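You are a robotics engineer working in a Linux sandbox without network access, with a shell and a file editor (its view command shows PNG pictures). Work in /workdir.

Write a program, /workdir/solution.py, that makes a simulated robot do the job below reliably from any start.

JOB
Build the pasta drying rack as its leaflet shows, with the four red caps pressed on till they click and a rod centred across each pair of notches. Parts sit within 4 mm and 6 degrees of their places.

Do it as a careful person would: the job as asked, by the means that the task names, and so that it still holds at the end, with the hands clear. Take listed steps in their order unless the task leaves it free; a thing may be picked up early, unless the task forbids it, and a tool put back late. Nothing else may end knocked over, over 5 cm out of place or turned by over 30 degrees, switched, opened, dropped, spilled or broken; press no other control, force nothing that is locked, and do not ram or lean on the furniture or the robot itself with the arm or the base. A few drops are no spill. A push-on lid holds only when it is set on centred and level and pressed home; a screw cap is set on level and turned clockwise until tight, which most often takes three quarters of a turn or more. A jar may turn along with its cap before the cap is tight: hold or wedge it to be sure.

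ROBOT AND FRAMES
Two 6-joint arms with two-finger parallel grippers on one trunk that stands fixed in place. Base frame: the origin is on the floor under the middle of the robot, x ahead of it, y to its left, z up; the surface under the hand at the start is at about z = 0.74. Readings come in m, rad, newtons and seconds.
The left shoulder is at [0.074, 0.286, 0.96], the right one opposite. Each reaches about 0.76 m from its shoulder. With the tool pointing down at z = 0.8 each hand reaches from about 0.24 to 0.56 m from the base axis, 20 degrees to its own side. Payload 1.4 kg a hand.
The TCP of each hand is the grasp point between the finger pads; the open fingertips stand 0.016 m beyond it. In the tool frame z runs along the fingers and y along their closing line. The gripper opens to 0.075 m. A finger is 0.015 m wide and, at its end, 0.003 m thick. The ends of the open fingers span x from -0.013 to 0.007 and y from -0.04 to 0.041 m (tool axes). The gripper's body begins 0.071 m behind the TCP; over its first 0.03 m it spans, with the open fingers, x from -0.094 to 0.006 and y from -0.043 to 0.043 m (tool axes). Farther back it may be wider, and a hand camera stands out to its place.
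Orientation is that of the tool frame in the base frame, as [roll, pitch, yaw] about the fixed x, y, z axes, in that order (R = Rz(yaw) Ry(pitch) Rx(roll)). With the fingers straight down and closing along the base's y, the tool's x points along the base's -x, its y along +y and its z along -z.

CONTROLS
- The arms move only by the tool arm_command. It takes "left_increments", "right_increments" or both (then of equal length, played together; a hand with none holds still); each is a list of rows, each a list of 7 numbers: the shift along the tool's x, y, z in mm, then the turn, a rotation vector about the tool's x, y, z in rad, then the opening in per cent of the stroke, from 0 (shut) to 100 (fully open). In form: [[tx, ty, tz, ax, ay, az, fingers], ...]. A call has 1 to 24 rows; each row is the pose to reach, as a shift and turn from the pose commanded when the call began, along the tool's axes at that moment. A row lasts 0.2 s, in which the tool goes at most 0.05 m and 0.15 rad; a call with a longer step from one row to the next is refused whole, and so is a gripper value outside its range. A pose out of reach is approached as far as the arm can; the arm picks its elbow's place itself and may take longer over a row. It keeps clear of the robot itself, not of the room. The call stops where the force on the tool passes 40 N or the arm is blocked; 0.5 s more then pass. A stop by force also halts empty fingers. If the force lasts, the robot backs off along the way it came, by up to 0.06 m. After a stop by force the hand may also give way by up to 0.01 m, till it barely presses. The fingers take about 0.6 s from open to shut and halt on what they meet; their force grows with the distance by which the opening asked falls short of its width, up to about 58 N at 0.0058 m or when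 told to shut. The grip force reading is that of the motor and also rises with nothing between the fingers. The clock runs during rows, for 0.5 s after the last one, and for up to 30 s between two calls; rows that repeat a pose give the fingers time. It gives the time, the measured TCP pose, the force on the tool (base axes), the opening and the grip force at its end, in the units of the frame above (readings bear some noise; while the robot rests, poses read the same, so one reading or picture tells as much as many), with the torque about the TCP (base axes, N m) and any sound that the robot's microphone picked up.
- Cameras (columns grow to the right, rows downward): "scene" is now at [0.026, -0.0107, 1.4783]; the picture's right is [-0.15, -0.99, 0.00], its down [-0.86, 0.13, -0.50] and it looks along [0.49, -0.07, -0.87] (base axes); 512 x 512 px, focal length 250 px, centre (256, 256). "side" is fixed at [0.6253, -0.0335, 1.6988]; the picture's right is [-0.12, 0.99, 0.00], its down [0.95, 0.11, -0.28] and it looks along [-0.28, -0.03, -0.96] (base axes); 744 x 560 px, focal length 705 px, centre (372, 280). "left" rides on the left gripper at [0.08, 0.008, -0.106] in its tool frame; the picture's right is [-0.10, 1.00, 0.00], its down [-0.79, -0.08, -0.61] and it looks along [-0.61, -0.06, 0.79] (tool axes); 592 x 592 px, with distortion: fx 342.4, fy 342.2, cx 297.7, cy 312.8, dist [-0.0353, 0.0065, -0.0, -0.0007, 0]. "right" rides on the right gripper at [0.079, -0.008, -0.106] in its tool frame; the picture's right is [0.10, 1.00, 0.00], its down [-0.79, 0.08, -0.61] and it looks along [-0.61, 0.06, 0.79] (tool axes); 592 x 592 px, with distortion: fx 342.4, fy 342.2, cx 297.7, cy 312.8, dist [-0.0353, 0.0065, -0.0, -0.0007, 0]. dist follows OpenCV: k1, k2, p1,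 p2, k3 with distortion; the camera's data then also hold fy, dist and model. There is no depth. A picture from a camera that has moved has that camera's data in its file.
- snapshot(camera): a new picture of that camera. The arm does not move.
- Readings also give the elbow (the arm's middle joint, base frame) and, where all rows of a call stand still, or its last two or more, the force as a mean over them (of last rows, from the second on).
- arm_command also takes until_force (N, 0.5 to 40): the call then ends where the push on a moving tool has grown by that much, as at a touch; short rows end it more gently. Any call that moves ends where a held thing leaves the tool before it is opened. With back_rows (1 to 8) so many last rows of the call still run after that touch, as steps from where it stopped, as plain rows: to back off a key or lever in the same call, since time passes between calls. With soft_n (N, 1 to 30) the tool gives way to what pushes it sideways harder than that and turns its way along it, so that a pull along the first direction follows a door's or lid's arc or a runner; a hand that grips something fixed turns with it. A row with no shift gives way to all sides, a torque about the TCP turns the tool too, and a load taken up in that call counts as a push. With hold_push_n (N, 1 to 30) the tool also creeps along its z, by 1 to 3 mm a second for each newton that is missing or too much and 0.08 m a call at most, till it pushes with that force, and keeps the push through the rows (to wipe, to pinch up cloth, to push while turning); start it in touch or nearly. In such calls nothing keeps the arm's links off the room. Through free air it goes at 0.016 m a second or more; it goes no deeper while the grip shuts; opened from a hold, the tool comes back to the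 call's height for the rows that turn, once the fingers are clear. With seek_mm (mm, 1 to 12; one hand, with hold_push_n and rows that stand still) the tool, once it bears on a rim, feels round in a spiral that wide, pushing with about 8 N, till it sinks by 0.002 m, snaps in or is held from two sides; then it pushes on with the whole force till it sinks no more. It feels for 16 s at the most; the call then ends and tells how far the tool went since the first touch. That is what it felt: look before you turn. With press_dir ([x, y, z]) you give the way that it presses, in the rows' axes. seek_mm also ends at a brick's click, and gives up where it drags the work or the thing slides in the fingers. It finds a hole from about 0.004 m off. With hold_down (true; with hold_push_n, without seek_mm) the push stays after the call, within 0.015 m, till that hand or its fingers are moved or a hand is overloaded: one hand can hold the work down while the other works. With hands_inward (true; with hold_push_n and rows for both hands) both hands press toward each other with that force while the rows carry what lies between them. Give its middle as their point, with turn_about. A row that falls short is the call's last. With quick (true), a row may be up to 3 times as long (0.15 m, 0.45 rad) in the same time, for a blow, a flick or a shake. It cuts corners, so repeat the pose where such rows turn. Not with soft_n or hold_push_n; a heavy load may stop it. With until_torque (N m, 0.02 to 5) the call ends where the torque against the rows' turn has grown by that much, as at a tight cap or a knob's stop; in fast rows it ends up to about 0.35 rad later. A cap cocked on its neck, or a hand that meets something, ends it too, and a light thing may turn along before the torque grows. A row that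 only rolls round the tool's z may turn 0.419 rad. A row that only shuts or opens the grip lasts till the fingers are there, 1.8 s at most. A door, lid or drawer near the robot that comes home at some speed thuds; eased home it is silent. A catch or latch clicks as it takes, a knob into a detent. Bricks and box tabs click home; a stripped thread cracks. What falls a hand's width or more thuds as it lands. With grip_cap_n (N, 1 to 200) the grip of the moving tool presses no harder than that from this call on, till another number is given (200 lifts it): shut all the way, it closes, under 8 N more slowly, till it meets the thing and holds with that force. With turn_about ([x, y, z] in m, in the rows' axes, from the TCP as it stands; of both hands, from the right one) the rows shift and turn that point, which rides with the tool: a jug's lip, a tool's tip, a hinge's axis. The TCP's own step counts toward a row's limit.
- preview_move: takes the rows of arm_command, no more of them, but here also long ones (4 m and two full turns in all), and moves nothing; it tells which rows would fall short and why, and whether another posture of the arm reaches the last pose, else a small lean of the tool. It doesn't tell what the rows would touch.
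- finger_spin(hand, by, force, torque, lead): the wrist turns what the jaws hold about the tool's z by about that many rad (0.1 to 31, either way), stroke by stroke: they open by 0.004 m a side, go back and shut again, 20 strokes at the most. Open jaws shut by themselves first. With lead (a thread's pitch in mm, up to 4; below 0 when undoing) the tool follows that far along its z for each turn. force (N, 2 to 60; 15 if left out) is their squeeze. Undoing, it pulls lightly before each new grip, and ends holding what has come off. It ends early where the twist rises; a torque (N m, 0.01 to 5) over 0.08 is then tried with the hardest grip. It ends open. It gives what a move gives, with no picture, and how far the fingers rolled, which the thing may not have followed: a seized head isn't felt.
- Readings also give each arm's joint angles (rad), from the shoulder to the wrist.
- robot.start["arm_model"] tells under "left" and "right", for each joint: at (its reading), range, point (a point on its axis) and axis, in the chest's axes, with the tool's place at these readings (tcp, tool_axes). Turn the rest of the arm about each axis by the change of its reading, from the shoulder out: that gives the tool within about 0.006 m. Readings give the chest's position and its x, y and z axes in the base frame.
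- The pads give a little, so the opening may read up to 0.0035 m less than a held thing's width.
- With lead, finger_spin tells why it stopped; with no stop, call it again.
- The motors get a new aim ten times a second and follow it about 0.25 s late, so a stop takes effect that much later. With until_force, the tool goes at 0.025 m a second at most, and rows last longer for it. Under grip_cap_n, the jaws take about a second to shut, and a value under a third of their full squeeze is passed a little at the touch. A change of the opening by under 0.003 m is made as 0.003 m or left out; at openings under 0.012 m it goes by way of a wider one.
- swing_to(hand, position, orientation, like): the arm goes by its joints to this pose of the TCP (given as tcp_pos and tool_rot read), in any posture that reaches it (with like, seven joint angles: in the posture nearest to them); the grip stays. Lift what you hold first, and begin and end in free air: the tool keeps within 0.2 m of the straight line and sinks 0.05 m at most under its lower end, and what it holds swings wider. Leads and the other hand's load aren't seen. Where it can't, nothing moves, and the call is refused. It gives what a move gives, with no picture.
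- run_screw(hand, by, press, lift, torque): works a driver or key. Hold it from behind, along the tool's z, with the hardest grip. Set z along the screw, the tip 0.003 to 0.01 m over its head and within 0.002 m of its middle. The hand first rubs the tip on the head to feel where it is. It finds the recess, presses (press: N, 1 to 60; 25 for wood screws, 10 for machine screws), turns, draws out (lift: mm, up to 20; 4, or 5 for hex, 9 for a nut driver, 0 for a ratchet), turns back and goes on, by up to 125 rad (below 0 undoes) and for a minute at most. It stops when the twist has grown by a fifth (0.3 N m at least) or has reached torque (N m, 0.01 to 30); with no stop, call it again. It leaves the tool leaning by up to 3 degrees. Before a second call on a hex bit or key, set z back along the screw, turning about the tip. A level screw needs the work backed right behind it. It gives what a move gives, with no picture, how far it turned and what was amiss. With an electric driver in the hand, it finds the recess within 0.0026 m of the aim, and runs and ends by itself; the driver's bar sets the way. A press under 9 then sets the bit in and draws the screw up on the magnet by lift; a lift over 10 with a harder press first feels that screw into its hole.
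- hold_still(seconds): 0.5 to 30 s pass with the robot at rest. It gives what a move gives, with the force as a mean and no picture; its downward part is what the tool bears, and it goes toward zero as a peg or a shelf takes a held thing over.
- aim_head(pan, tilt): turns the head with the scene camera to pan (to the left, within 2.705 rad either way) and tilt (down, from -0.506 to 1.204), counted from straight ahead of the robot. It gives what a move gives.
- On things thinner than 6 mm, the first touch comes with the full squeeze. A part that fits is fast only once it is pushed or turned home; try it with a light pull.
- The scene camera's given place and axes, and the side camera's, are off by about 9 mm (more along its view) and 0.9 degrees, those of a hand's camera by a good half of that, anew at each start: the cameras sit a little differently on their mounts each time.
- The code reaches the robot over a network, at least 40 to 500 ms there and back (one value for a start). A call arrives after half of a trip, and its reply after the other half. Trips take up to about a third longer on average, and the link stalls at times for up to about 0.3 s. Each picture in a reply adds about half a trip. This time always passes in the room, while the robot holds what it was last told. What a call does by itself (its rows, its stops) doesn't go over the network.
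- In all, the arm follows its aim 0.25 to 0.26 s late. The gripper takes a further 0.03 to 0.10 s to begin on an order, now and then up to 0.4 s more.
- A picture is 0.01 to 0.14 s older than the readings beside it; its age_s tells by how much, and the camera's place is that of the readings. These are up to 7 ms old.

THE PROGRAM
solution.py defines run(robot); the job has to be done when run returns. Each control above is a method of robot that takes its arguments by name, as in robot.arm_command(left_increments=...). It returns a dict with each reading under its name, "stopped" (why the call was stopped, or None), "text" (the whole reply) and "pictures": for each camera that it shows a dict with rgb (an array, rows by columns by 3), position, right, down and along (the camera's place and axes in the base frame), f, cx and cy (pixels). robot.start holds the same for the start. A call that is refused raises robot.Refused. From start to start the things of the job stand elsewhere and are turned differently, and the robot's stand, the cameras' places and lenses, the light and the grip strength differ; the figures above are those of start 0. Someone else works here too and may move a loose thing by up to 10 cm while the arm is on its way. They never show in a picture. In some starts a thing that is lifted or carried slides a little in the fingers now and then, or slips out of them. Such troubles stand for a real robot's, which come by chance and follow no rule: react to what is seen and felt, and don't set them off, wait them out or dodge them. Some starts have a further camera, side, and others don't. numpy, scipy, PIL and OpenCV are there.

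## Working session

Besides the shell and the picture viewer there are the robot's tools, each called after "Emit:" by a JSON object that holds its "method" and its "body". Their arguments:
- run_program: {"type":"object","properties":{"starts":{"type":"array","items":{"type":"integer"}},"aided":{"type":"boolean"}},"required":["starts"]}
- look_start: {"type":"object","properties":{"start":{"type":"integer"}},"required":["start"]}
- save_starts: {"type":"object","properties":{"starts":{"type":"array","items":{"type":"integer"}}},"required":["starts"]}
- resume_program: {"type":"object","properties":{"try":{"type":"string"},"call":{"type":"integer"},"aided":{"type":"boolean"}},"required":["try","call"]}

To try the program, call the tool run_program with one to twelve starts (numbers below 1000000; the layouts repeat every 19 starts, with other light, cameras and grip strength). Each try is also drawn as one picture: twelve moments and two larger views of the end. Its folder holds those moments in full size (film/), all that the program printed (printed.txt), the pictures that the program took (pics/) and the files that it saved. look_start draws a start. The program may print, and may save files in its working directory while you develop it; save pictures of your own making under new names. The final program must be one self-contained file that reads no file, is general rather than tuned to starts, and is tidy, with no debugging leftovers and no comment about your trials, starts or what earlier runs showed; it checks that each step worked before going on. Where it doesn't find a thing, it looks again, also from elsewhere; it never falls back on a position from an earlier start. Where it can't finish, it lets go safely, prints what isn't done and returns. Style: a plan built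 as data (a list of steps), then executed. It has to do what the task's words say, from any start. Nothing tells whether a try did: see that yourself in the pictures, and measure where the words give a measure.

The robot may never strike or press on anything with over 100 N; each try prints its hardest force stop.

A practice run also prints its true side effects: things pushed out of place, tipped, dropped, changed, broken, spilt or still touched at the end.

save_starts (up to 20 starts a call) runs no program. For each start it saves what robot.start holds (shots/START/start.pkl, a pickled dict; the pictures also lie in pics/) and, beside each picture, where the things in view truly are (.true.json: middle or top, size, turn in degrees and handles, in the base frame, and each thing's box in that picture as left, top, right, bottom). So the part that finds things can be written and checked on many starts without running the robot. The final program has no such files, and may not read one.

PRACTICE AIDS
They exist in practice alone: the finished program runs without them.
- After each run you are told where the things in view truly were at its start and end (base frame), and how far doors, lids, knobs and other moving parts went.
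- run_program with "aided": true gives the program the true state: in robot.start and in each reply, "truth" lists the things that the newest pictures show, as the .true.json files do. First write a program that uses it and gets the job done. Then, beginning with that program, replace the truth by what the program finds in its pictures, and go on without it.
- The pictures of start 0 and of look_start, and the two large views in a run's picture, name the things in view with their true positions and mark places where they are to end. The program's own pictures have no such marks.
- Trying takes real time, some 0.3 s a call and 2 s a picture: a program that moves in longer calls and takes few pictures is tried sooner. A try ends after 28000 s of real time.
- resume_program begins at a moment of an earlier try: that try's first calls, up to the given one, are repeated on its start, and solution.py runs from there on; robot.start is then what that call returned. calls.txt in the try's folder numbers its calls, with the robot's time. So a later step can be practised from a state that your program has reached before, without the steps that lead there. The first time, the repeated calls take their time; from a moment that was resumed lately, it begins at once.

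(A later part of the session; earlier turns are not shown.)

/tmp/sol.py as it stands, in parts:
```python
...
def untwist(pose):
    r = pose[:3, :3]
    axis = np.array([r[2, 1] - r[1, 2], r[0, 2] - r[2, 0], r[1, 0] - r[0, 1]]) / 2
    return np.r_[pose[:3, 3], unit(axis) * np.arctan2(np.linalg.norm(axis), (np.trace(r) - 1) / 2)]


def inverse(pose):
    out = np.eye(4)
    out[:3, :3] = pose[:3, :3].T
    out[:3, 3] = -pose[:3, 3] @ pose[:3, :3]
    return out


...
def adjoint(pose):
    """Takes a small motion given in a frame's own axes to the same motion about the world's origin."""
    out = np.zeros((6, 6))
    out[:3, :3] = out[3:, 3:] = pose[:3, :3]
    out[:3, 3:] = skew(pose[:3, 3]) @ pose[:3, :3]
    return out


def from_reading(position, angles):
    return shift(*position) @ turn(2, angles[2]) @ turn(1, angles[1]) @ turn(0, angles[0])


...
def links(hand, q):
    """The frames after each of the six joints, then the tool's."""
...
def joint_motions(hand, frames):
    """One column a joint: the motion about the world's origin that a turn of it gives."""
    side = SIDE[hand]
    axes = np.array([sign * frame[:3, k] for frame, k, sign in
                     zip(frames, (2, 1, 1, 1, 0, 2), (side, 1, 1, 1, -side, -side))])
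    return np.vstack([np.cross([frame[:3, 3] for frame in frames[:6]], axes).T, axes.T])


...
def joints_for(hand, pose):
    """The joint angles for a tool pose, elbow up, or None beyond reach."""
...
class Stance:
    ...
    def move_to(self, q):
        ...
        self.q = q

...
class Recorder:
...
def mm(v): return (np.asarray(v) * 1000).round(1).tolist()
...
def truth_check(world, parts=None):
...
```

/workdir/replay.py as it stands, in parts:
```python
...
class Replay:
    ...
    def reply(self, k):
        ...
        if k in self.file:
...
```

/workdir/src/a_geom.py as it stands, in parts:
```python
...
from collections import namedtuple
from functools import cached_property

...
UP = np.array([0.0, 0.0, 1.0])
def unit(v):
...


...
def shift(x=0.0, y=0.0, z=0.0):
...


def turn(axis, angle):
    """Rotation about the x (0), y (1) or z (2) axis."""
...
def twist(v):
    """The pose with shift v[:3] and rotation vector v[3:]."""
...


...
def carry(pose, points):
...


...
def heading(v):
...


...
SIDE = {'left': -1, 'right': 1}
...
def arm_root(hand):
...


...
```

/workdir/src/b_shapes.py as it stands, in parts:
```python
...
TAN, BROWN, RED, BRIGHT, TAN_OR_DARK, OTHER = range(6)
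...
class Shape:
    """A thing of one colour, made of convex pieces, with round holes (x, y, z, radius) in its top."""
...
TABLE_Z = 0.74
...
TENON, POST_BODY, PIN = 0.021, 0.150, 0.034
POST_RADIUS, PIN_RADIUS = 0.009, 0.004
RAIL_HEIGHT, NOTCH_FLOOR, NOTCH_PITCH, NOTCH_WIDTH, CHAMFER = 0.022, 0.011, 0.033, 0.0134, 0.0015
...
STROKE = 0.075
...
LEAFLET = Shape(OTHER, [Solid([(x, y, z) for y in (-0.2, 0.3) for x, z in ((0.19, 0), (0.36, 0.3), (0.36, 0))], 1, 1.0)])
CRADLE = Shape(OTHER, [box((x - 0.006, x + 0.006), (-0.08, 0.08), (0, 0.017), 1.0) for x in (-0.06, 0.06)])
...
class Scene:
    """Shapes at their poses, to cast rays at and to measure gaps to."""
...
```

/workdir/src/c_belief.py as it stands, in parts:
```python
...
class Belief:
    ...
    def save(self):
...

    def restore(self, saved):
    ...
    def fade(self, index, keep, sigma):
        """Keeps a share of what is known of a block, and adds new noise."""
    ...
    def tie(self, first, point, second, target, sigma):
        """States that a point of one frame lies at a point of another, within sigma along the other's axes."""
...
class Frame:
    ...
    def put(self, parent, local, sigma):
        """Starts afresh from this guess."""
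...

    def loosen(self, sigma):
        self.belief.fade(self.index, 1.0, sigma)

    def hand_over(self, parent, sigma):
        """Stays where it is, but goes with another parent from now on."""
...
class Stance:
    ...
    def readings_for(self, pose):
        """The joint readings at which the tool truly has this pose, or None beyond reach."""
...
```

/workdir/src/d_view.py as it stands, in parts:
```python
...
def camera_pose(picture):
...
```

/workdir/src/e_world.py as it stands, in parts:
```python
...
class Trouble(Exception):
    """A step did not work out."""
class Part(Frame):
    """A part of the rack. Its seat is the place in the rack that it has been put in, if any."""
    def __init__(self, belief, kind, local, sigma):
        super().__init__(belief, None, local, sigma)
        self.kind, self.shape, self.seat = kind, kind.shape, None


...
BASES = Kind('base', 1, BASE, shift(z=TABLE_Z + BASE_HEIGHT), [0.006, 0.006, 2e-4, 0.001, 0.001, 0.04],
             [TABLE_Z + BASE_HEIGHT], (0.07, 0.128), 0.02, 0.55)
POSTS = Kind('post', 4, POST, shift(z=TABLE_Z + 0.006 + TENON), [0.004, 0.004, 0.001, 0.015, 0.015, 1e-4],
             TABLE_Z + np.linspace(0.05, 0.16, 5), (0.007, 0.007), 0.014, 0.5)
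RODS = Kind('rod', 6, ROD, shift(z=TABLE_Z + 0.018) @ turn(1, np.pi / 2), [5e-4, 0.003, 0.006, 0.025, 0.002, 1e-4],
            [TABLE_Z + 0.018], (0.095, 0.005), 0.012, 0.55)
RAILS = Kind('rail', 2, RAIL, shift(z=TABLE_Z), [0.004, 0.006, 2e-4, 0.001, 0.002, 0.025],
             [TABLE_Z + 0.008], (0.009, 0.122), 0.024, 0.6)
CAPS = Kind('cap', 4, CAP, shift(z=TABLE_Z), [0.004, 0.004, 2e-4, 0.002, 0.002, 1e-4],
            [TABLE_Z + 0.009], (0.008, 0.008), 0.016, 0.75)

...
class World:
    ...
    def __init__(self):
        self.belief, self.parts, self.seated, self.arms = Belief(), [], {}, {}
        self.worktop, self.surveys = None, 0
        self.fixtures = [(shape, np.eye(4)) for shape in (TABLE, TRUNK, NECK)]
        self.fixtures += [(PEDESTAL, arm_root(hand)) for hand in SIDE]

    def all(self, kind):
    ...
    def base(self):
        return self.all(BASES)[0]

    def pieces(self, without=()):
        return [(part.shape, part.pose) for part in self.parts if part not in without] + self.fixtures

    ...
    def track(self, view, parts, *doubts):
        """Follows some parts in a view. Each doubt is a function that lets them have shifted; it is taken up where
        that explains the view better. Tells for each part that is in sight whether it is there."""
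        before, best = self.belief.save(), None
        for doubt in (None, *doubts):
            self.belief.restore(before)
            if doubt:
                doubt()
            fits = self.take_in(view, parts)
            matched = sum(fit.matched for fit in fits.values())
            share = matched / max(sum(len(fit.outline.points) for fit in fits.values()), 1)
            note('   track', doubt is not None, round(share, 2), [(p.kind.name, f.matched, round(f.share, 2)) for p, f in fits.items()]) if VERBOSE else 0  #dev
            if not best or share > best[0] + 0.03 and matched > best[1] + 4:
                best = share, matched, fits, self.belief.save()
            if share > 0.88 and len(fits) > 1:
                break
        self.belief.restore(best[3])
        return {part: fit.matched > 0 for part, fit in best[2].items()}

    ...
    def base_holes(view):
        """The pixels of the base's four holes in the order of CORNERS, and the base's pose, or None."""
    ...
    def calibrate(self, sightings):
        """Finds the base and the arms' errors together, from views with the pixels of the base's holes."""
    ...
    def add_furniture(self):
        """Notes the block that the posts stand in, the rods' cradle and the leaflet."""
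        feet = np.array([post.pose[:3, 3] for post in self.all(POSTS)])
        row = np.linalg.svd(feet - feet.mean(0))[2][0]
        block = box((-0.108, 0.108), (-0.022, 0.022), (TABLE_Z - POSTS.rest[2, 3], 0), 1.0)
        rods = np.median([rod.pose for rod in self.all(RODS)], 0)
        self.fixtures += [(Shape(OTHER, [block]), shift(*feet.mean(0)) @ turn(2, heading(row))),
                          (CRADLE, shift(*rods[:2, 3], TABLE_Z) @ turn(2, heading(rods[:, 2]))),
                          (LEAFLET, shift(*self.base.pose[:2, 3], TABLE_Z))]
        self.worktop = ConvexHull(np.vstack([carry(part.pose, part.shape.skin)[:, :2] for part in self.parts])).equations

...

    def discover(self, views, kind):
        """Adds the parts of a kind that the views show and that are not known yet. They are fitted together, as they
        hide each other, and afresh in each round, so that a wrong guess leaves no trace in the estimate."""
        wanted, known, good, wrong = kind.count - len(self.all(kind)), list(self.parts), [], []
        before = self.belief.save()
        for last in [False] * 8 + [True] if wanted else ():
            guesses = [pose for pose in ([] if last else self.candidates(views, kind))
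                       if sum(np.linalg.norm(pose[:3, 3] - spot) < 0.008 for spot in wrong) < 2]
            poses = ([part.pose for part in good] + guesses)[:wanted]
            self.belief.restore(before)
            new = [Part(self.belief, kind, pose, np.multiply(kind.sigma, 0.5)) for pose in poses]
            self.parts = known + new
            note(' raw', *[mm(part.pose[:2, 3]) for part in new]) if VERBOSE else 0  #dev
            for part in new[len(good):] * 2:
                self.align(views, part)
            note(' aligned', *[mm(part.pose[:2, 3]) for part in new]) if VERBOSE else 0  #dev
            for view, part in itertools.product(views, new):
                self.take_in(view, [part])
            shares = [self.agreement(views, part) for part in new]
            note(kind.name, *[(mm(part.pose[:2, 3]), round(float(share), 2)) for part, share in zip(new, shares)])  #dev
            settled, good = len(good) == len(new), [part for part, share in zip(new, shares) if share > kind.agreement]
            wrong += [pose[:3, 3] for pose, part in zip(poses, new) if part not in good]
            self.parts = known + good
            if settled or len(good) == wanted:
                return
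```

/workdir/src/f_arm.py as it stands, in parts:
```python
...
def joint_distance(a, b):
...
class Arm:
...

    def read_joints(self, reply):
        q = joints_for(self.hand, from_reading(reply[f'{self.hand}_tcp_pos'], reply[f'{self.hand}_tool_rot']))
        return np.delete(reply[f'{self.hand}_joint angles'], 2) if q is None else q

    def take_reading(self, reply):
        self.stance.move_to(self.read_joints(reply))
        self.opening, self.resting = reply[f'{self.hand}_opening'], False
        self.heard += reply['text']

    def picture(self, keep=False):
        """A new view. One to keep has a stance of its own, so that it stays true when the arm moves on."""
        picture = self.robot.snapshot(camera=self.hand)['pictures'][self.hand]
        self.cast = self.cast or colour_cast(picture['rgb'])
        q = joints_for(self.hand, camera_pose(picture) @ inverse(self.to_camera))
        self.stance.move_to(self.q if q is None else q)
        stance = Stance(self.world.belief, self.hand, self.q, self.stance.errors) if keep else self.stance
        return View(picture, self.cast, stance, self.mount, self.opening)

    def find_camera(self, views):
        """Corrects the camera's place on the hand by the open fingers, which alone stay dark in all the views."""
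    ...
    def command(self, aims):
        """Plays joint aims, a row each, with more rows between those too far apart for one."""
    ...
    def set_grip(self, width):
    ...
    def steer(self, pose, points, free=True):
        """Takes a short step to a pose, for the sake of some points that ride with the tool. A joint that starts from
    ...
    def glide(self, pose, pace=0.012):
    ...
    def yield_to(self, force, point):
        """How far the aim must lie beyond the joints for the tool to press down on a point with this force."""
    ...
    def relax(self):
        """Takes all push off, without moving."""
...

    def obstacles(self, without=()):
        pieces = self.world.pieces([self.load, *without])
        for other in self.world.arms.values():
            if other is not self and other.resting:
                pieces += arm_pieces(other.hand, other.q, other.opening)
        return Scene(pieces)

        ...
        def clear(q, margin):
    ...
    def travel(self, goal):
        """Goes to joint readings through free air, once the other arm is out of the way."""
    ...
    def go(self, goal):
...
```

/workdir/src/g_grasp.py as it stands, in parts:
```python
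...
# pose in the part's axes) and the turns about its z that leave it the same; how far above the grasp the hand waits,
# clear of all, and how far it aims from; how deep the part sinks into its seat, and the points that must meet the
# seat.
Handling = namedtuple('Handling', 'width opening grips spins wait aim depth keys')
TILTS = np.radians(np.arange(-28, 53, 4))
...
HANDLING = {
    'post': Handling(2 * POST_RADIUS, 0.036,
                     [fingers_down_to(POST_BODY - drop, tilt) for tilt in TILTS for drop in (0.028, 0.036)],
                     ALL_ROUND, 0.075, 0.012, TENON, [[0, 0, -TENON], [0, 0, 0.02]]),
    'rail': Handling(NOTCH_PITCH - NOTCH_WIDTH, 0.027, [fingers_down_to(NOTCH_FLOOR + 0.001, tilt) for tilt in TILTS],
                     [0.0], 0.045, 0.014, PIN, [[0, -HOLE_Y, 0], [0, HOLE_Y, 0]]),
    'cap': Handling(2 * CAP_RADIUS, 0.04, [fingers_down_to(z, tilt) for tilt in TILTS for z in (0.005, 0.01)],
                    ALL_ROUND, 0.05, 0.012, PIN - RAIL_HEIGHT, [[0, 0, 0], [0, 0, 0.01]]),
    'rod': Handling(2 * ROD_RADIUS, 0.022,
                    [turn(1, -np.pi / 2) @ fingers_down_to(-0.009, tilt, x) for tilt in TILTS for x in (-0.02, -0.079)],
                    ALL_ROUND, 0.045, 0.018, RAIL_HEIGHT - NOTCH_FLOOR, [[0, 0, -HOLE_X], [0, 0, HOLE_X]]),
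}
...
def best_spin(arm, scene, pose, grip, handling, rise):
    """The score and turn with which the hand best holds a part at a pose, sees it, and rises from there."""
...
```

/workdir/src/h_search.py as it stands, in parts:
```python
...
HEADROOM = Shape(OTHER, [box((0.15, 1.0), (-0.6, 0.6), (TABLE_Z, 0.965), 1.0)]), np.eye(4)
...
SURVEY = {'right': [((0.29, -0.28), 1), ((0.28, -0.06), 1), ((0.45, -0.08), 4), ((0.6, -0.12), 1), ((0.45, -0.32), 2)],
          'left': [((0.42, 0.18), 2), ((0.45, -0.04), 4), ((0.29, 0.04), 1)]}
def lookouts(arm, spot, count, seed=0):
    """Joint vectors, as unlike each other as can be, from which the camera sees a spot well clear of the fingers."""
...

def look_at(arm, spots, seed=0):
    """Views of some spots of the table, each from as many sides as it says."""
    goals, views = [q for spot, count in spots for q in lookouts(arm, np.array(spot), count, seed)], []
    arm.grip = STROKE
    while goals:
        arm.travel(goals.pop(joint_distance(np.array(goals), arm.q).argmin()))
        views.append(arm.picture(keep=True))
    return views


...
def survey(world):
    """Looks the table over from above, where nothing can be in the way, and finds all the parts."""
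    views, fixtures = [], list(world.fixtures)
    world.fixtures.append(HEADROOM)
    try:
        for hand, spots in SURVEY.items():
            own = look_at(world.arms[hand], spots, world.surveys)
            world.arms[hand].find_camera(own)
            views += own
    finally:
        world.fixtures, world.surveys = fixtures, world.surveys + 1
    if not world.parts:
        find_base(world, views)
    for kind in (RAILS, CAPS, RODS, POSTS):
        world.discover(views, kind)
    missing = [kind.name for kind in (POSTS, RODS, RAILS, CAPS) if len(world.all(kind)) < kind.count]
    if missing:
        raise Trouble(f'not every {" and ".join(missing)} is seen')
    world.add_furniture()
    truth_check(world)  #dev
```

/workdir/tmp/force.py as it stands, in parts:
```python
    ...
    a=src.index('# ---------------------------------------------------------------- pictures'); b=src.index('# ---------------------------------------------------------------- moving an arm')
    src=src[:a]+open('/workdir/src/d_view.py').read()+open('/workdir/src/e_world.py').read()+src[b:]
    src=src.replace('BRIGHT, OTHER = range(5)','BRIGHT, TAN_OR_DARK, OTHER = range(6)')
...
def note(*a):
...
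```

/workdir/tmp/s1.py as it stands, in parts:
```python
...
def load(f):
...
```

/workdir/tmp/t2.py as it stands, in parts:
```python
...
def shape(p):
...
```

View /workdir/tmp/m.png

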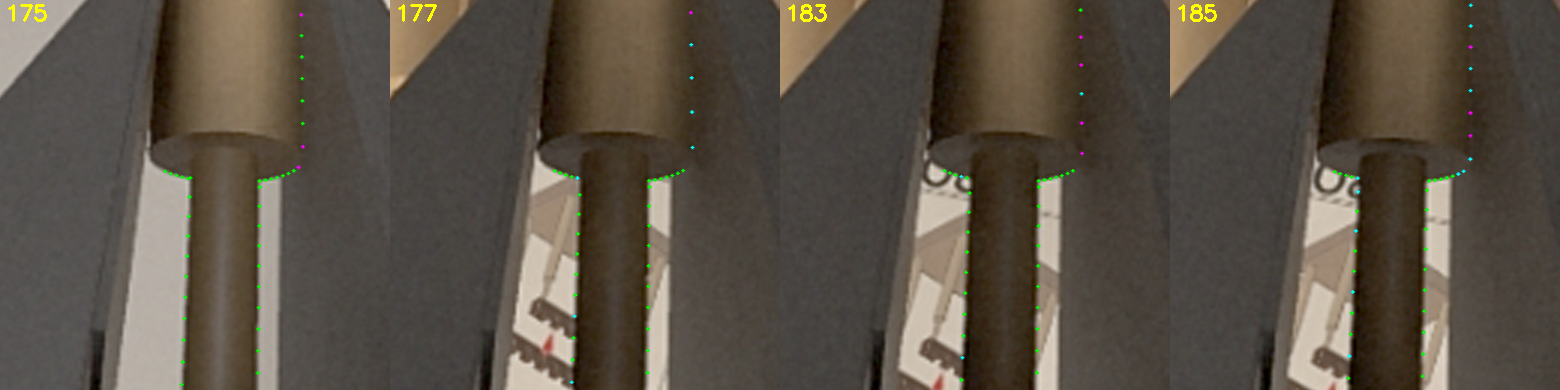

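```bash
cd /workdir && python3 - <<'E'
p='src/f_arm.py'; s=open(p).read()
a=s.index("    def read_joints"); b=s.index("    def take_reading")
s=s[:a]+'''    def read_joints(self, reply):
        """The joint angles that agree best with both their own readings and the tool's."""
        q = np.delete(reply[f'{self.hand}_joint angles'], 2)
        frames, weights = links(self.hand, q), np.repeat([4.0, 1.3], 3)
        to_tool = inverse(frames[-1])
        miss = untwist(to_tool @ from_reading(reply[f'{self.hand}_tcp_pos'], reply[f'{self.hand}_tool_rot'])) * weights
        slope = adjoint(to_tool) @ joint_motions(self.hand, frames) * weights[:, None]
        return q + np.linalg.solve(slope.T @ slope + np.eye(6), slope.T @ miss)

'''+s[b:]
s=s.replace('''        q = joints_for(self.hand, camera_pose(picture) @ inverse(self.to_camera))
        self.stance.move_to(self.q if q is None else q)
''','')
open(p,'w').write(s)
p='src/h_search.py'; s=open(p).read()
a=s.index("    for kind in (RAILS, CAPS, RODS, POSTS):")
s=s[:a]+'''    for kind in (RAILS, RODS, POSTS, CAPS):
        world.discover(views, kind)
        if len(world.all(kind)) < kind.count:
            raise Trouble(f'not every {kind.name} is seen')
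        if kind is POSTS and not world.furniture:
            world.add_furniture()
    truth_check(world)  #dev
'''
open(p,'w').write(s)
p='src/e_world.py'; s=open(p).read()
s=s.replace("self.worktop, self.surveys = None, 0","self.furniture, self.lost, self.worktop, self.surveys = [], [], None, 0")
s=s.replace("if part not in without] + self.fixtures","if part not in without] + self.furniture + self.fixtures")
s=s.replace("        self.fixtures += [(Shape(OTHER, [block])","        self.furniture = [(Shape(OTHER, [block])")
open(p,'w').write(s)
E
grep -n "worktop" src/*.py
for ss in "1 2 3" "4 5 6"; do (for s in $ss; do echo $s; OMP_NUM_THREADS=1 python3 replay.py 022_start$s 0 1 2>&1 | grep -E "cap|TROUBLE|DIVERG|Error|=====  ?1"; done > "tmp/o$ss.txt") & done; wait; cat "tmp/o1 2 3.txt" "tmp/o4 5 6.txt" | sed 's/rail\[.*post\[[^]]*\]//' | cut -c1-220
```

```text
src/e_world.py:49:        self.furniture, self.lost, self.worktop, self.surveys = [], [], None, 0
src/e_world.py:178:        self.worktop = ConvexHull(np.vstack([carry(part.pose, part.shape.skin)[:, :2] for part in self.parts])).equations
src/g_grasp.py:79:            if (skin[:, :2] @ world.worktop[:, :2].T + world.worktop[:, 2]).max() < 0.012:
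1
[36] cap ([374.2, 286.7], 0.32) ([267.6, -257.0], 0.99) ([297.3, -313.0], 1.0) ([398.4, -363.1], 0.97)
[36] cap ([267.6, -256.9], 0.99) ([297.3, -312.9], 1.0) ([398.4, -363.1], 0.97) ([374.2, 286.7], 0.32)
[36] cap ([267.5, -257.3], 0.99) ([297.2, -313.3], 1.0) ([398.4, -363.4], 0.97) ([646.0, -312.6], 1.0)
[36] truth  cap[-0.3, 0.3, 1.2] cap[-1.2, -0.5, 1.0] cap[100.3, -49.9, 0.8] cap[0.5, -1.3, 0.7]
[36] ===== 1 bring the caps within reach clock 53.8 cpu 20.47
2
[36] cap ([383.7, 281.8], 0.36) ([254.9, -290.5], 0.99) ([364.9, -301.1], 1.0) ([602.7, -79.0], 1.0)
[36] cap ([254.8, -290.4], 0.99) ([364.8, -301.0], 1.0) ([602.5, -79.0], 1.0) ([383.7, 281.9], 0.36)
[36] cap ([255.0, -290.9], 0.99) ([365.0, -301.4], 1.0) ([602.4, -79.1], 1.0) ([624.8, -203.3], 1.0)
[36] truth  cap[1.0, -1.2, 1.0] cap[1.4, -1.2, 0.7] cap[-24.6, 123.7, 0.9] cap[1.9, 0.4, 0.6]
[36] ===== 1 bring the caps within reach clock 54.6 cpu 21.09
3
[36] cap ([395.3, 337.2], 0.6) ([325.8, -225.8], 1.0) ([406.7, -314.6], 1.0) ([609.8, -56.4], 1.0)
[36] cap ([325.7, -225.7], 1.0) ([406.6, -314.6], 1.0) ([609.7, -56.4], 1.0) ([395.2, 337.2], 0.62)
[36] cap ([325.8, -225.7], 1.0) ([406.7, -314.5], 1.0) ([609.8, -56.4], 1.0) ([609.0, -145.0], 1.0)
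[36] truth  cap[-1.3, 0.9, 1.1] cap[-0.7, -0.3, 0.9] cap[-0.6, 88.7, 0.9] cap[0.3, 0.0, 0.8]
[36] ===== 1 bring the caps within reach clock 53.5 cpu 20.93
4
[36] cap ([380.1, 287.2], 0.35) ([315.7, -274.2], 1.0) ([237.9, -232.6], 0.99) ([564.1, -204.6], 1.0)
[36] cap ([315.6, -274.1], 1.0) ([237.8, -232.5], 0.99) ([564.0, -204.5], 1.0) ([380.1, 287.3], 0.35)
[36] cap ([315.6, -274.6], 1.0) ([237.8, -233.0], 0.99) ([563.8, -204.8], 1.0) ([604.6, -315.6], 0.99)
[36] truth  cap[-1.8, 0.1, 0.8] cap[-2.4, 1.0, 1.0] cap[-40.2, 108.5, 0.7] cap[0.0, -2.5, 0.4]
[36] ===== 1 bring the caps within reach clock 68.4 cpu 21.02
5
[36] cap ([373.9, 354.9], 0.71) ([263.1, -145.7], 1.0) ([476.4, -264.1], 1.0) ([258.8, -247.3], 1.0)
[36] cap ([263.0, -145.6], 1.0) ([476.3, -264.0], 1.0) ([258.7, -247.3], 1.0) ([373.9, 355.0], 0.71)
[36] cap ([263.1, -145.6], 1.0) ([476.2, -264.1], 1.0) ([258.7, -247.2], 1.0) ([555.2, -283.2], 0.99)
[36] truth  cap[8.4, 100.3, 1.1] cap[1.2, -0.7, 0.9] cap[0.4, -1.1, 0.9] cap[1.4, -0.7, 0.6]
[36] ===== 1 bring the caps within reach clock 60.7 cpu 20.04
6
[36] cap ([363.2, 286.7], 0.3) ([387.4, -337.7], 0.99) ([596.2, -310.5], 0.99) ([585.5, -62.0], 1.0)
[36] cap ([387.2, -337.6], 0.99) ([596.0, -310.4], 0.99) ([585.3, -62.0], 1.0) ([363.1, 286.8], 0.29)
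[36] cap ([387.6, -338.0], 0.99) ([596.4, -310.5], 0.99) ([585.1, -62.1], 1.0) ([586.0, -352.7], 0.99)
[36] truth  cap[-2.1, -0.1, 0.8] cap[-1.0, -0.9, 0.6] cap[129.5, 29.6, -3.1] cap[-0.9, -1.0, 0.6]
[36] ===== 1 bring the caps within reach clock 49.6 cpu 21.09
```

```bash
cd /workdir && python3 - <<'E'
p='src/e_world.py'; s=open(p).read()
s=s.replace("(0.008, 0.008), 0.016, 0.75)","(0.008, 0.008), 0.016, 0.86)")
s=s.replace('''        self.worktop = ConvexHull(np.vstack([carry(part.pose, part.shape.skin)[:, :2] for part in self.parts])).equations
''','')
s=s.replace('''                          (CRADLE, shift(*rods[:2, 3], TABLE_Z) @ turn(2, heading(rods[:, 2]))),
                          (LEAFLET''','''                          (CRADLE, shift(*rods[:2, 3], TABLE_Z) @ turn(2, heading(rods[:, 2]))),
                          (LEAFLET''')
s=s.replace('''    def pieces(self, without=()):''','''    def lose(self, part):
        """Takes a part off the list till it is found again. What stands on the base goes with it."""
        if part is not self.base:
            part.hand_over(None, np.zeros(6))
        gone = self.seated.values() if part is self.base else [part]
        self.parts = [other for other in self.parts if other not in gone]
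        self.lost.append(part)

    def pieces(self, without=()):''')
s=s.replace('''        return self.all(BASES)[0]
''','''        return self.seated['base']
''')
s=s.replace('''            if share > 0.88 and len(fits) > 1:
                break''','''            if share > 0.88 and (doubt or len(fits) > 1):
                break''')
open(p,'w').write(s)

p='src/c_belief.py'; s=open(p).read()
s=s.replace('''    def loosen(self, sigma):
        self.belief.fade(self.index, 1.0, sigma)
''','''    def loosen(self, sigma, by=0.0):
        self.belief.fade(self.index, 1.0, sigma)
        self.belief.mean[self.index] += by
''')
open(p,'w').write(s)

p='src/g_grasp.py'; s=open(p).read()
s=s.replace('''clear of all, and how far it aims from; how deep the part sinks into its seat, and the points that must meet the
# seat.''','''clear of all, and how far it aims from; how deep the part sinks into its seat, how far down it is brought, and the
# points that must meet the seat.''')
s=s.replace("'width opening grips spins wait aim depth keys'","'width opening grips spins wait aim depth floor keys'")
s=s.replace("0.075, 0.012, TENON, [[","0.075, 0.012, TENON, -0.002, [[").replace("0.014, PIN, [[","0.014, PIN, -0.002, [[").replace("PIN - RAIL_HEIGHT, [[","PIN - RAIL_HEIGHT, 0.002, [[").replace("RAIL_HEIGHT - NOTCH_FLOOR, [[","RAIL_HEIGHT - NOTCH_FLOOR, 0.002, [[")
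open(p,'w').write(s)

p='src/h_search.py'; s=open(p).read()
a=s.index("def look_at")
s=s[:a]+'''def look_at(arm, spots):
    """Views of some spots of the table, each from as many sides as it says. The arm stays above everything."""
    world, views = arm.world, []
    goals = [q for spot, count in spots for q in lookouts(arm, np.array(spot), count, world.searches)]
    try:
        while goals:
            world.headroom = [HEADROOM] if views or not world.furniture else []
            arm.grip = STROKE if world.headroom else arm.grip
            arm.travel(goals.pop(joint_distance(np.array(goals), arm.q).argmin()))
            views.append(arm.picture(keep=True))
    finally:
        world.headroom = []
    return views


def find_base(world, views):
    """Finds the base and, by it, the errors of the arms' readings."""
    sightings = [(view, world.base_holes(view)) for view in views]
    sightings = [(view, *found) for view, found in sightings if found]
    note('sightings', [view.stance.hand[0] for view, _, _ in sightings])  #dev
    if any(sum(view.stance.hand == hand for view, _, _ in sightings) < 2 for hand in SIDE):
        raise Trouble('the base is not seen')
    before = world.belief.save()
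    world.seated['base'] = Part(world.belief, BASES, sightings[0][2], [0.05, 0.05, 2e-4, 0.001, 0.001, 0.2])
    if not world.calibrate([(view, pixels) for view, pixels, _ in sightings]):
        world.belief.restore(before)
        raise Trouble('the views of the base do not agree')
    world.parts = [world.base]


def survey(world):
    """Looks the table over from above and finds all the parts, those that may hide others first."""
    views = []
    for hand, spots in SURVEY.items():
        own = look_at(world.arms[hand], spots)
        world.arms[hand].find_camera(own)
        views += own
    world.searches += 1
    if not world.parts:
        find_base(world, views)
    for kind in (RAILS, RODS, POSTS, CAPS):
        world.discover(views, kind)
        if len(world.all(kind)) < kind.count:
            raise Trouble(f'not every {kind.name} is seen')
        if kind is POSTS and not world.furniture:
            world.add_furniture()
    world.worktop = ConvexHull(np.vstack([carry(part.pose, part.shape.skin)[:, :2] for part in world.parts])).equations
    truth_check(world)  #dev


def search(world, lost):
    """Finds a lost part again: round where it last was, else anywhere on the table."""
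    spot, views = lost.pose[:2, 3], []
    arms = sorted((arm for arm in world.arms.values() if not arm.load),
                  key=lambda arm: np.linalg.norm(arm_root(arm.hand)[:2, 3] - spot))
    for arm, spots in [(arm, [(spot, 4)]) for arm in arms] + [(arm, SURVEY[arm.hand]) for arm in arms]:
        views += look_at(arm, spots)
        world.searches += 1
        known = len(world.parts)
        if views:
            world.discover(views, lost.kind, 1)
        if len(world.parts) > known:
            truth_check(world, world.parts[-1:])  #dev
            return world.parts[-1]
    raise Trouble(f'a {lost.kind.name} is not found again')
'''
open(p,'w').write(s)
p='src/e_world.py'; s=open(p).read()
s=s.replace("self.furniture, self.lost, self.worktop, self.surveys = [], [], None, 0","self.furniture, self.headroom, self.lost, self.worktop, self.searches = [], [], [], None, 0")
s=s.replace("def discover(self, views, kind):","def discover(self, views, kind, wanted=None):")
s=s.replace("        wanted, known, good, wrong = kind.count - len(self.all(kind)), list(self.parts), [], []","        wanted, known, good, wrong = wanted or kind.count - len(self.all(kind)), list(self.parts), [], []")
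open(p,'w').write(s)
p='src/f_arm.py'; s=open(p).read()
s=s.replace("        pieces = self.world.pieces([self.load, *without])\n","        pieces = self.world.pieces([self.load]) + self.world.headroom\n").replace("def obstacles(self, without=()):","def obstacles(self):")
open(p,'w').write(s)
E
grep -n "obstacles(" src/*.py
cat > src/i_handle.py <<'E'

# ---------------------------------------------------------------- taking parts and laying them down

# How far things may shift: on the table, in the closing fingers, in the shut fingers, and when they are let go.
NUDGE = np.array([0.004, 0.004, 1e-4, 1e-4, 1e-4, 0.03])
CLOSING = np.array([0.001, 0.002, 0.001, 0.015, 0.015, 0.02])
SLIDING = np.array([0.003, 0.0005, 0.004, 0.005, 0.06, 0.005])
RELEASE = np.array([0.002, 0.002, 0.002, 0.02, 0.02, 0.02])
PLAY = {'post': [0, 0, 0, 0.008, 0.008, 0], 'rail': [0.001, 0.001, 0, 0.008, 0, 0.008],
        'cap': [0.001, 0.001, 0, 0.008, 0.008, 0], 'rod': [0, 0.001, 0.001, 0.008, 0, 0]}
PADS = np.array([-0.003, 0, 0.006])


def about_pads(part, sigma):
    """Shifts and turns of a held part about the finger pads, in the part's own axes."""
    return adjoint(inverse(part.local) @ shift(*PADS)) * sigma


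def tie_down(world, part):
    """Takes in that a seated part's key points meet the things that bear it."""
    sigma = np.array([0.003 if part.kind is RODS else 3e-4, 3e-4, 3e-4])
    for name, point in part.seat.marks:
        mark = carry(world.seated[name].pose, point)
        key = min(HANDLING[part.kind.name].keys, key=lambda key: np.linalg.norm(carry(part.pose, key) - mark))
        world.belief.tie(part, key, world.seated[name], point, sigma)


def allow_play(world):
    """The rack is loosely jointed, and settles a little differently each time that it is touched."""
    seated = [part for part in world.parts if part.seat]
    for part in seated:
        part.loosen(PLAY[part.kind.name])
    for part in seated:
        tie_down(world, part)


def see_rack(world, view, *others):
    """Follows the rack, which may have been nudged, in a view. Tells for each part in sight whether it is there."""
    def nudged():
        world.base.loosen(NUDGE)
        allow_play(world)

    parts = [*world.seated.values(), *others]
    seen = world.track(view, parts, nudged)
    note('  rack', ''.join({None: '.', True: 'o', False: 'X'}[seen.get(p)] for p in parts))  #dev
    return seen


def see_load(arm, view):
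    """Follows the load, which may have slid down in the fingers, in a view."""
    part = arm.load
    if arm.opening < PIN_RADIUS:
        raise Trouble(f'the {part.kind.name} has slipped out')
    down = np.r_[-UP @ part.pose[:3, :3], 0, 0, 0]
    drops = np.arange(0, 0.07 if part.kind is POSTS else 0.02, 0.012)
    before = part.local  #dev
    seen = arm.world.track(view, [part], *(partial(part.loosen, about_pads(part, SLIDING), drop * down)
                                           for drop in drops)).get(part)
    note('  load', seen, mm(untwist(inverse(shift(*PADS)) @ part.local @ inverse(before) @ shift(*PADS))), 'opening', mm(arm.opening))  #dev
    return seen


def home_in(arm, look, goal, points, tolerance):
    """Creeps down to the pose goal(), looking after each step, till some points of the tool's frame are over their
    places within the tolerance. That is eased where the arm does not settle so finely."""
    for steps in range(20):
        look()
        miss = carry(arm.pose, points()) - carry(goal(), points())
        height, aside = miss[:, 2].min(), np.linalg.norm(miss[:, :2], axis=1).max()
        note('  miss', mm(miss))  #dev
        if aside < tolerance * max(1, steps / 5) and -0.0035 < height < 0.004:
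            return
        arm.steer(shift(z=max(height - 0.005, 0) if height > -0.002 else 0.008) @ goal(), points(), height > 0)
    raise Trouble(f'the {arm.hand} arm does not settle')


def take(arm, part, grip, spin):
    """Grips a part and lifts it clear."""
    handling, world = HANDLING[part.kind.name], arm.world

    def grasp(height):
        return shift(z=height) @ part.pose @ turn(2, spin) @ grip

    def look(hidden_will_do=True):
        seen = world.track(arm.picture(), [part], lambda: part.loosen(part.kind.sigma)).get(part)
        if not (seen or seen is None and hidden_will_do):
            world.lose(part)
            raise Trouble(f'the {part.kind.name} is not where it was')

    arm.grip = handling.opening
    arm.travel(arm.readings_for(grasp(handling.wait)))
    look(False)
    arm.glide(grasp(handling.aim + 0.007))
    home_in(arm, look, lambda: grasp(handling.aim), lambda: [PADS], 0.0015)
    arm.steer(grasp(0.004), [PADS])
    arm.steer(grasp(0), [PADS])
    look()
    note('  at grasp', mm(arm.pose[:3, 3] - grasp(0)[:3, 3]))  #dev
    arm.set_grip(0)
    note('  shut', mm(arm.opening), mm(arm.pose[:3, 3] - grasp(0)[:3, 3]))  #dev
    if abs(arm.opening - handling.width + 0.0015) > 0.002:
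        world.lose(part)
        raise Trouble(f'the fingers shut to {arm.opening:.4f} m on the {part.kind.name}')
    arm.load, part.origin = part, part.pose
    part.hand_over(arm.stance, np.zeros(6))
    part.loosen(about_pads(part, CLOSING))
    arm.glide(shift(z=handling.wait) @ arm.pose)
    see_load(arm, arm.picture())


def let_go(arm):
    """Opens the fingers and draws them up clear of the part that they held."""
    handling, arm.load = HANDLING[arm.load.kind.name], None
    arm.set_grip(handling.opening)
    arm.glide(shift(z=handling.wait) @ arm.pose)


def lay_down(arm, spot):
    """Carries the load to a spot and leaves it there."""
    part, world = arm.load, arm.world
    handling = HANDLING[part.kind.name]
    _, spin = best_spin(arm, Scene(world.pieces([part])), spot, inverse(part.local), handling, handling.wait)
    spot, hover = spot @ turn(2, spin), 0.008 + (TENON if part.kind is POSTS else 0)

    def goal(height):
        return shift(z=height) @ spot @ inverse(part.local)

    def points():
        return carry(part.local, handling.keys)

    def look():
        view = arm.picture()
        see_rack(world, view)
        see_load(arm, view)

    arm.travel(arm.readings_for(goal(handling.wait)))
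    look()
    arm.glide(goal(hover + 0.01))
    home_in(arm, look, lambda: goal(hover), points, 0.001 if part.kind is POSTS else 0.003)
    arm.steer(goal(-0.002), points(), False)
    part.put(None, spot, part.kind.sigma)
    let_go(arm)
    if not world.track(arm.picture(), [part]).get(part):
        world.lose(part)
        raise Trouble(f'the {part.kind.name} does not lie where it was put')
    truth_check(world, [part])  #dev


# ---------------------------------------------------------------- setting parts in their seats

HOVER = 0.005
SEAT_TOLERANCE = 0.0028
# Where to try a part on its seat, along the camera's line of sight and across it.
PECKS = 0.002 * np.array([(0, 0), (0, 0), (-1, 0), (1, 0), (0, 1), (0, -1), (-2, 0), (2, 0)])


def seat_pose(world, seat, height=0.0):
    """The pose of a part in its seat, or so high above it, by where the things that bear it stand now."""
    keys = np.array(HANDLING[seat.kind.name].keys)
    marks = np.array([carry(world.seated[name].pose, point + height * UP) for name, point in seat.marks])
    pose = world.base.pose @ seat.place
    have, want = pose[:3, :3] @ unit(keys[1] - keys[0]), unit(marks[1] - marks[0])
    pose = twist(np.r_[0, 0, 0, np.cross(have, want)]) @ pose
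    return shift(*(marks - carry(pose, keys)).mean(0)) @ pose


def seat_misses(world, part, seat):
    """How far a part's key points are from their places in a seat, whichever way round it lies."""
    keys = HANDLING[part.kind.name].keys
    have, want = carry(part.pose, keys), carry(seat_pose(world, seat), keys)
    return min(have - want, have[::-1] - want, key=np.linalg.norm)


def settle(world, part, seat):
    """Notes a part as seated, if it is at the seat. Tells whether it is."""
    misses = np.abs(seat_misses(world, part, seat))
    note('  left', mm(seat_misses(world, part, seat)))  #dev
    if misses[:, 2].max() > SEAT_TOLERANCE or misses.max() > SEAT_TOLERANCE * (1 if part.kind is RODS else 1.6):
        return False
    part.hand_over(world.base, np.zeros(6))
    part.seat, world.seated[seat.name] = seat, part
    tie_down(world, part)
    truth_check(world, [part])  #dev
    return True


class Fitting:
    """An arm that sets its load into a seat."""

    def __init__(self, arm, seat):
        self.arm, self.seat, self.part, self.world = arm, seat, arm.load, arm.world
        self.handling, self.aside = HANDLING[seat.kind.name], np.eye(4)
        score, self.spin = best_spin(arm, Scene(self.world.pieces([self.part])), seat_pose(self.world, seat),
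                                     inverse(self.part.local), self.handling, self.handling.depth + 0.02)
        if score == -np.inf:
            lay_down(arm, self.part.origin)
            raise Trouble(f'the {seat.kind.name} does not sit well enough in the fingers')

    def goal(self, height):
        """The tool's pose with the load so high above its seat."""
        return self.aside @ seat_pose(self.world, self.seat, height) @ turn(2, self.spin) @ inverse(self.part.local)

    def points(self):
        return carry(self.part.local, self.handling.keys)

    def misses(self):
        return seat_misses(self.world, self.part, self.seat)

    def height(self):
        return self.misses()[:, 2].max()

    def look(self):
        view = self.arm.picture()
        seen = see_rack(self.world, view)
        see_load(self.arm, view)
        return seen

    def lower(self, height):
        self.arm.steer(self.goal(height), self.points(), False)

    def approach(self):
        self.arm.travel(self.arm.readings_for(self.goal(self.handling.depth + 0.03)))
        allow_play(self.world)
        seen = self.look()
        if np.mean(list(seen.values()) or 0) < 0.5:
            self.world.lose(self.world.base)
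            raise Trouble('the rack is not where it was')

    def enter(self):
        """Tries the load on its seat, and round about it, till it goes in."""
        depth = self.handling.depth
        for peck in PECKS:
            self.aside = shift(*carry(turn(2, heading(-self.goal(0)[:3, 0] - self.goal(0)[:3, 2])), [*peck, 0]))
            self.arm.glide(self.goal(depth + HOVER + 0.011), 0.008)
            home_in(self.arm, self.look, lambda: self.goal(depth + HOVER), self.points, 0.0009)
            self.lower(max(depth - 0.01, self.handling.floor))
            self.look()
            note('  entered', mm(self.misses()))  #dev
            truth_check(self.world, [self.part])  #dev
            if self.height() < depth - 0.005:
                return
            allow_play(self.world)
        self.arm.glide(self.goal(depth + 0.03), 0.008)
        raise Trouble(f'the {self.seat.kind.name} does not go in')

    def sink(self):
        """Lowers the load by stages till it is home, or with a rod till it is centred just over the notches' floors."""
        floor = self.handling.floor
        for _ in range(6):
            if self.height() < floor + 0.003 and (self.part.kind is not RODS or abs(self.misses()[0, 0]) < 0.0012):
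                return
            self.lower(max(self.height() - 0.012, floor))
            if self.height() < floor + 0.007:
                self.look()
            note('  sunk', mm(self.misses()))  #dev

    def press_on(self):
        """Presses the load straight down with growing force, once more after a click. Tells whether it clicked."""
        arm, clicked = self.arm, False
        lead, arm.heard = arm.aim - arm.q, ''
        for force in range(5, 27, 3):
            aim = arm.readings_for(self.goal(max(self.height() - 0.002, -0.001)))
            arm.command(np.linspace(arm.aim, aim + lead + arm.yield_to(force, self.part.pose[:3, 3]), 4)[1:])
            note('  pressed', force, mm(arm.pose[:3, 3] - self.goal(0)[:3, 3]), Recorder.current.last[arm.hand + '_force'], [l for l in Recorder.current.last['text'].splitlines() if not l.startswith(('left', 'right', 'clock', 'chest', 'head'))])  #dev
            if clicked:
                break
            clicked = 'snap' in arm.heard or 'click' in arm.heard
        arm.command(np.linspace(arm.aim, arm.q + lead, int(force / 4) + 2)[1:])
        return clicked

    def leave(self):
        """Lets go and looks whether the part has stayed in its seat."""
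        arm, part, world = self.arm, self.part, self.world
        if part.kind is not RODS:
            arm.relax()
        part.hand_over(world.base, RELEASE)
        let_go(arm)
        allow_play(world)
        return see_rack(world, arm.picture(), part).get(part)

    def carry_out(self):
        part, world, seat = self.part, self.world, self.seat
        self.approach()
        self.enter()
        if part.kind is not CAPS:
            self.sink()
        elif self.press_on():
            self.leave()
            part.seat, world.seated[seat.name] = seat, part
            return tie_down(world, part)
        if not self.leave():
            world.lose(part)
            raise Trouble(f'the {part.kind.name} is not seen in its seat')
        if part.kind is CAPS or not settle(world, part, seat):
            raise Trouble(f'the {part.kind.name} does not sit right')
E
sed -i 's/from functools import cached_property/from functools import cached_property, partial/' src/a_geom.py
sed -i 's/self.kind, self.shape, self.seat = kind, kind.shape, None/self.kind, self.shape, self.seat, self.origin = kind, kind.shape, None, local/' src/e_world.py
```

```text
src/f_arm.py:161:    def obstacles(self):
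src/f_arm.py:178:        scene, load = self.obstacles(), carry(self.load.local, self.load.shape.skin) if self.load else np.zeros((0, 3))
```

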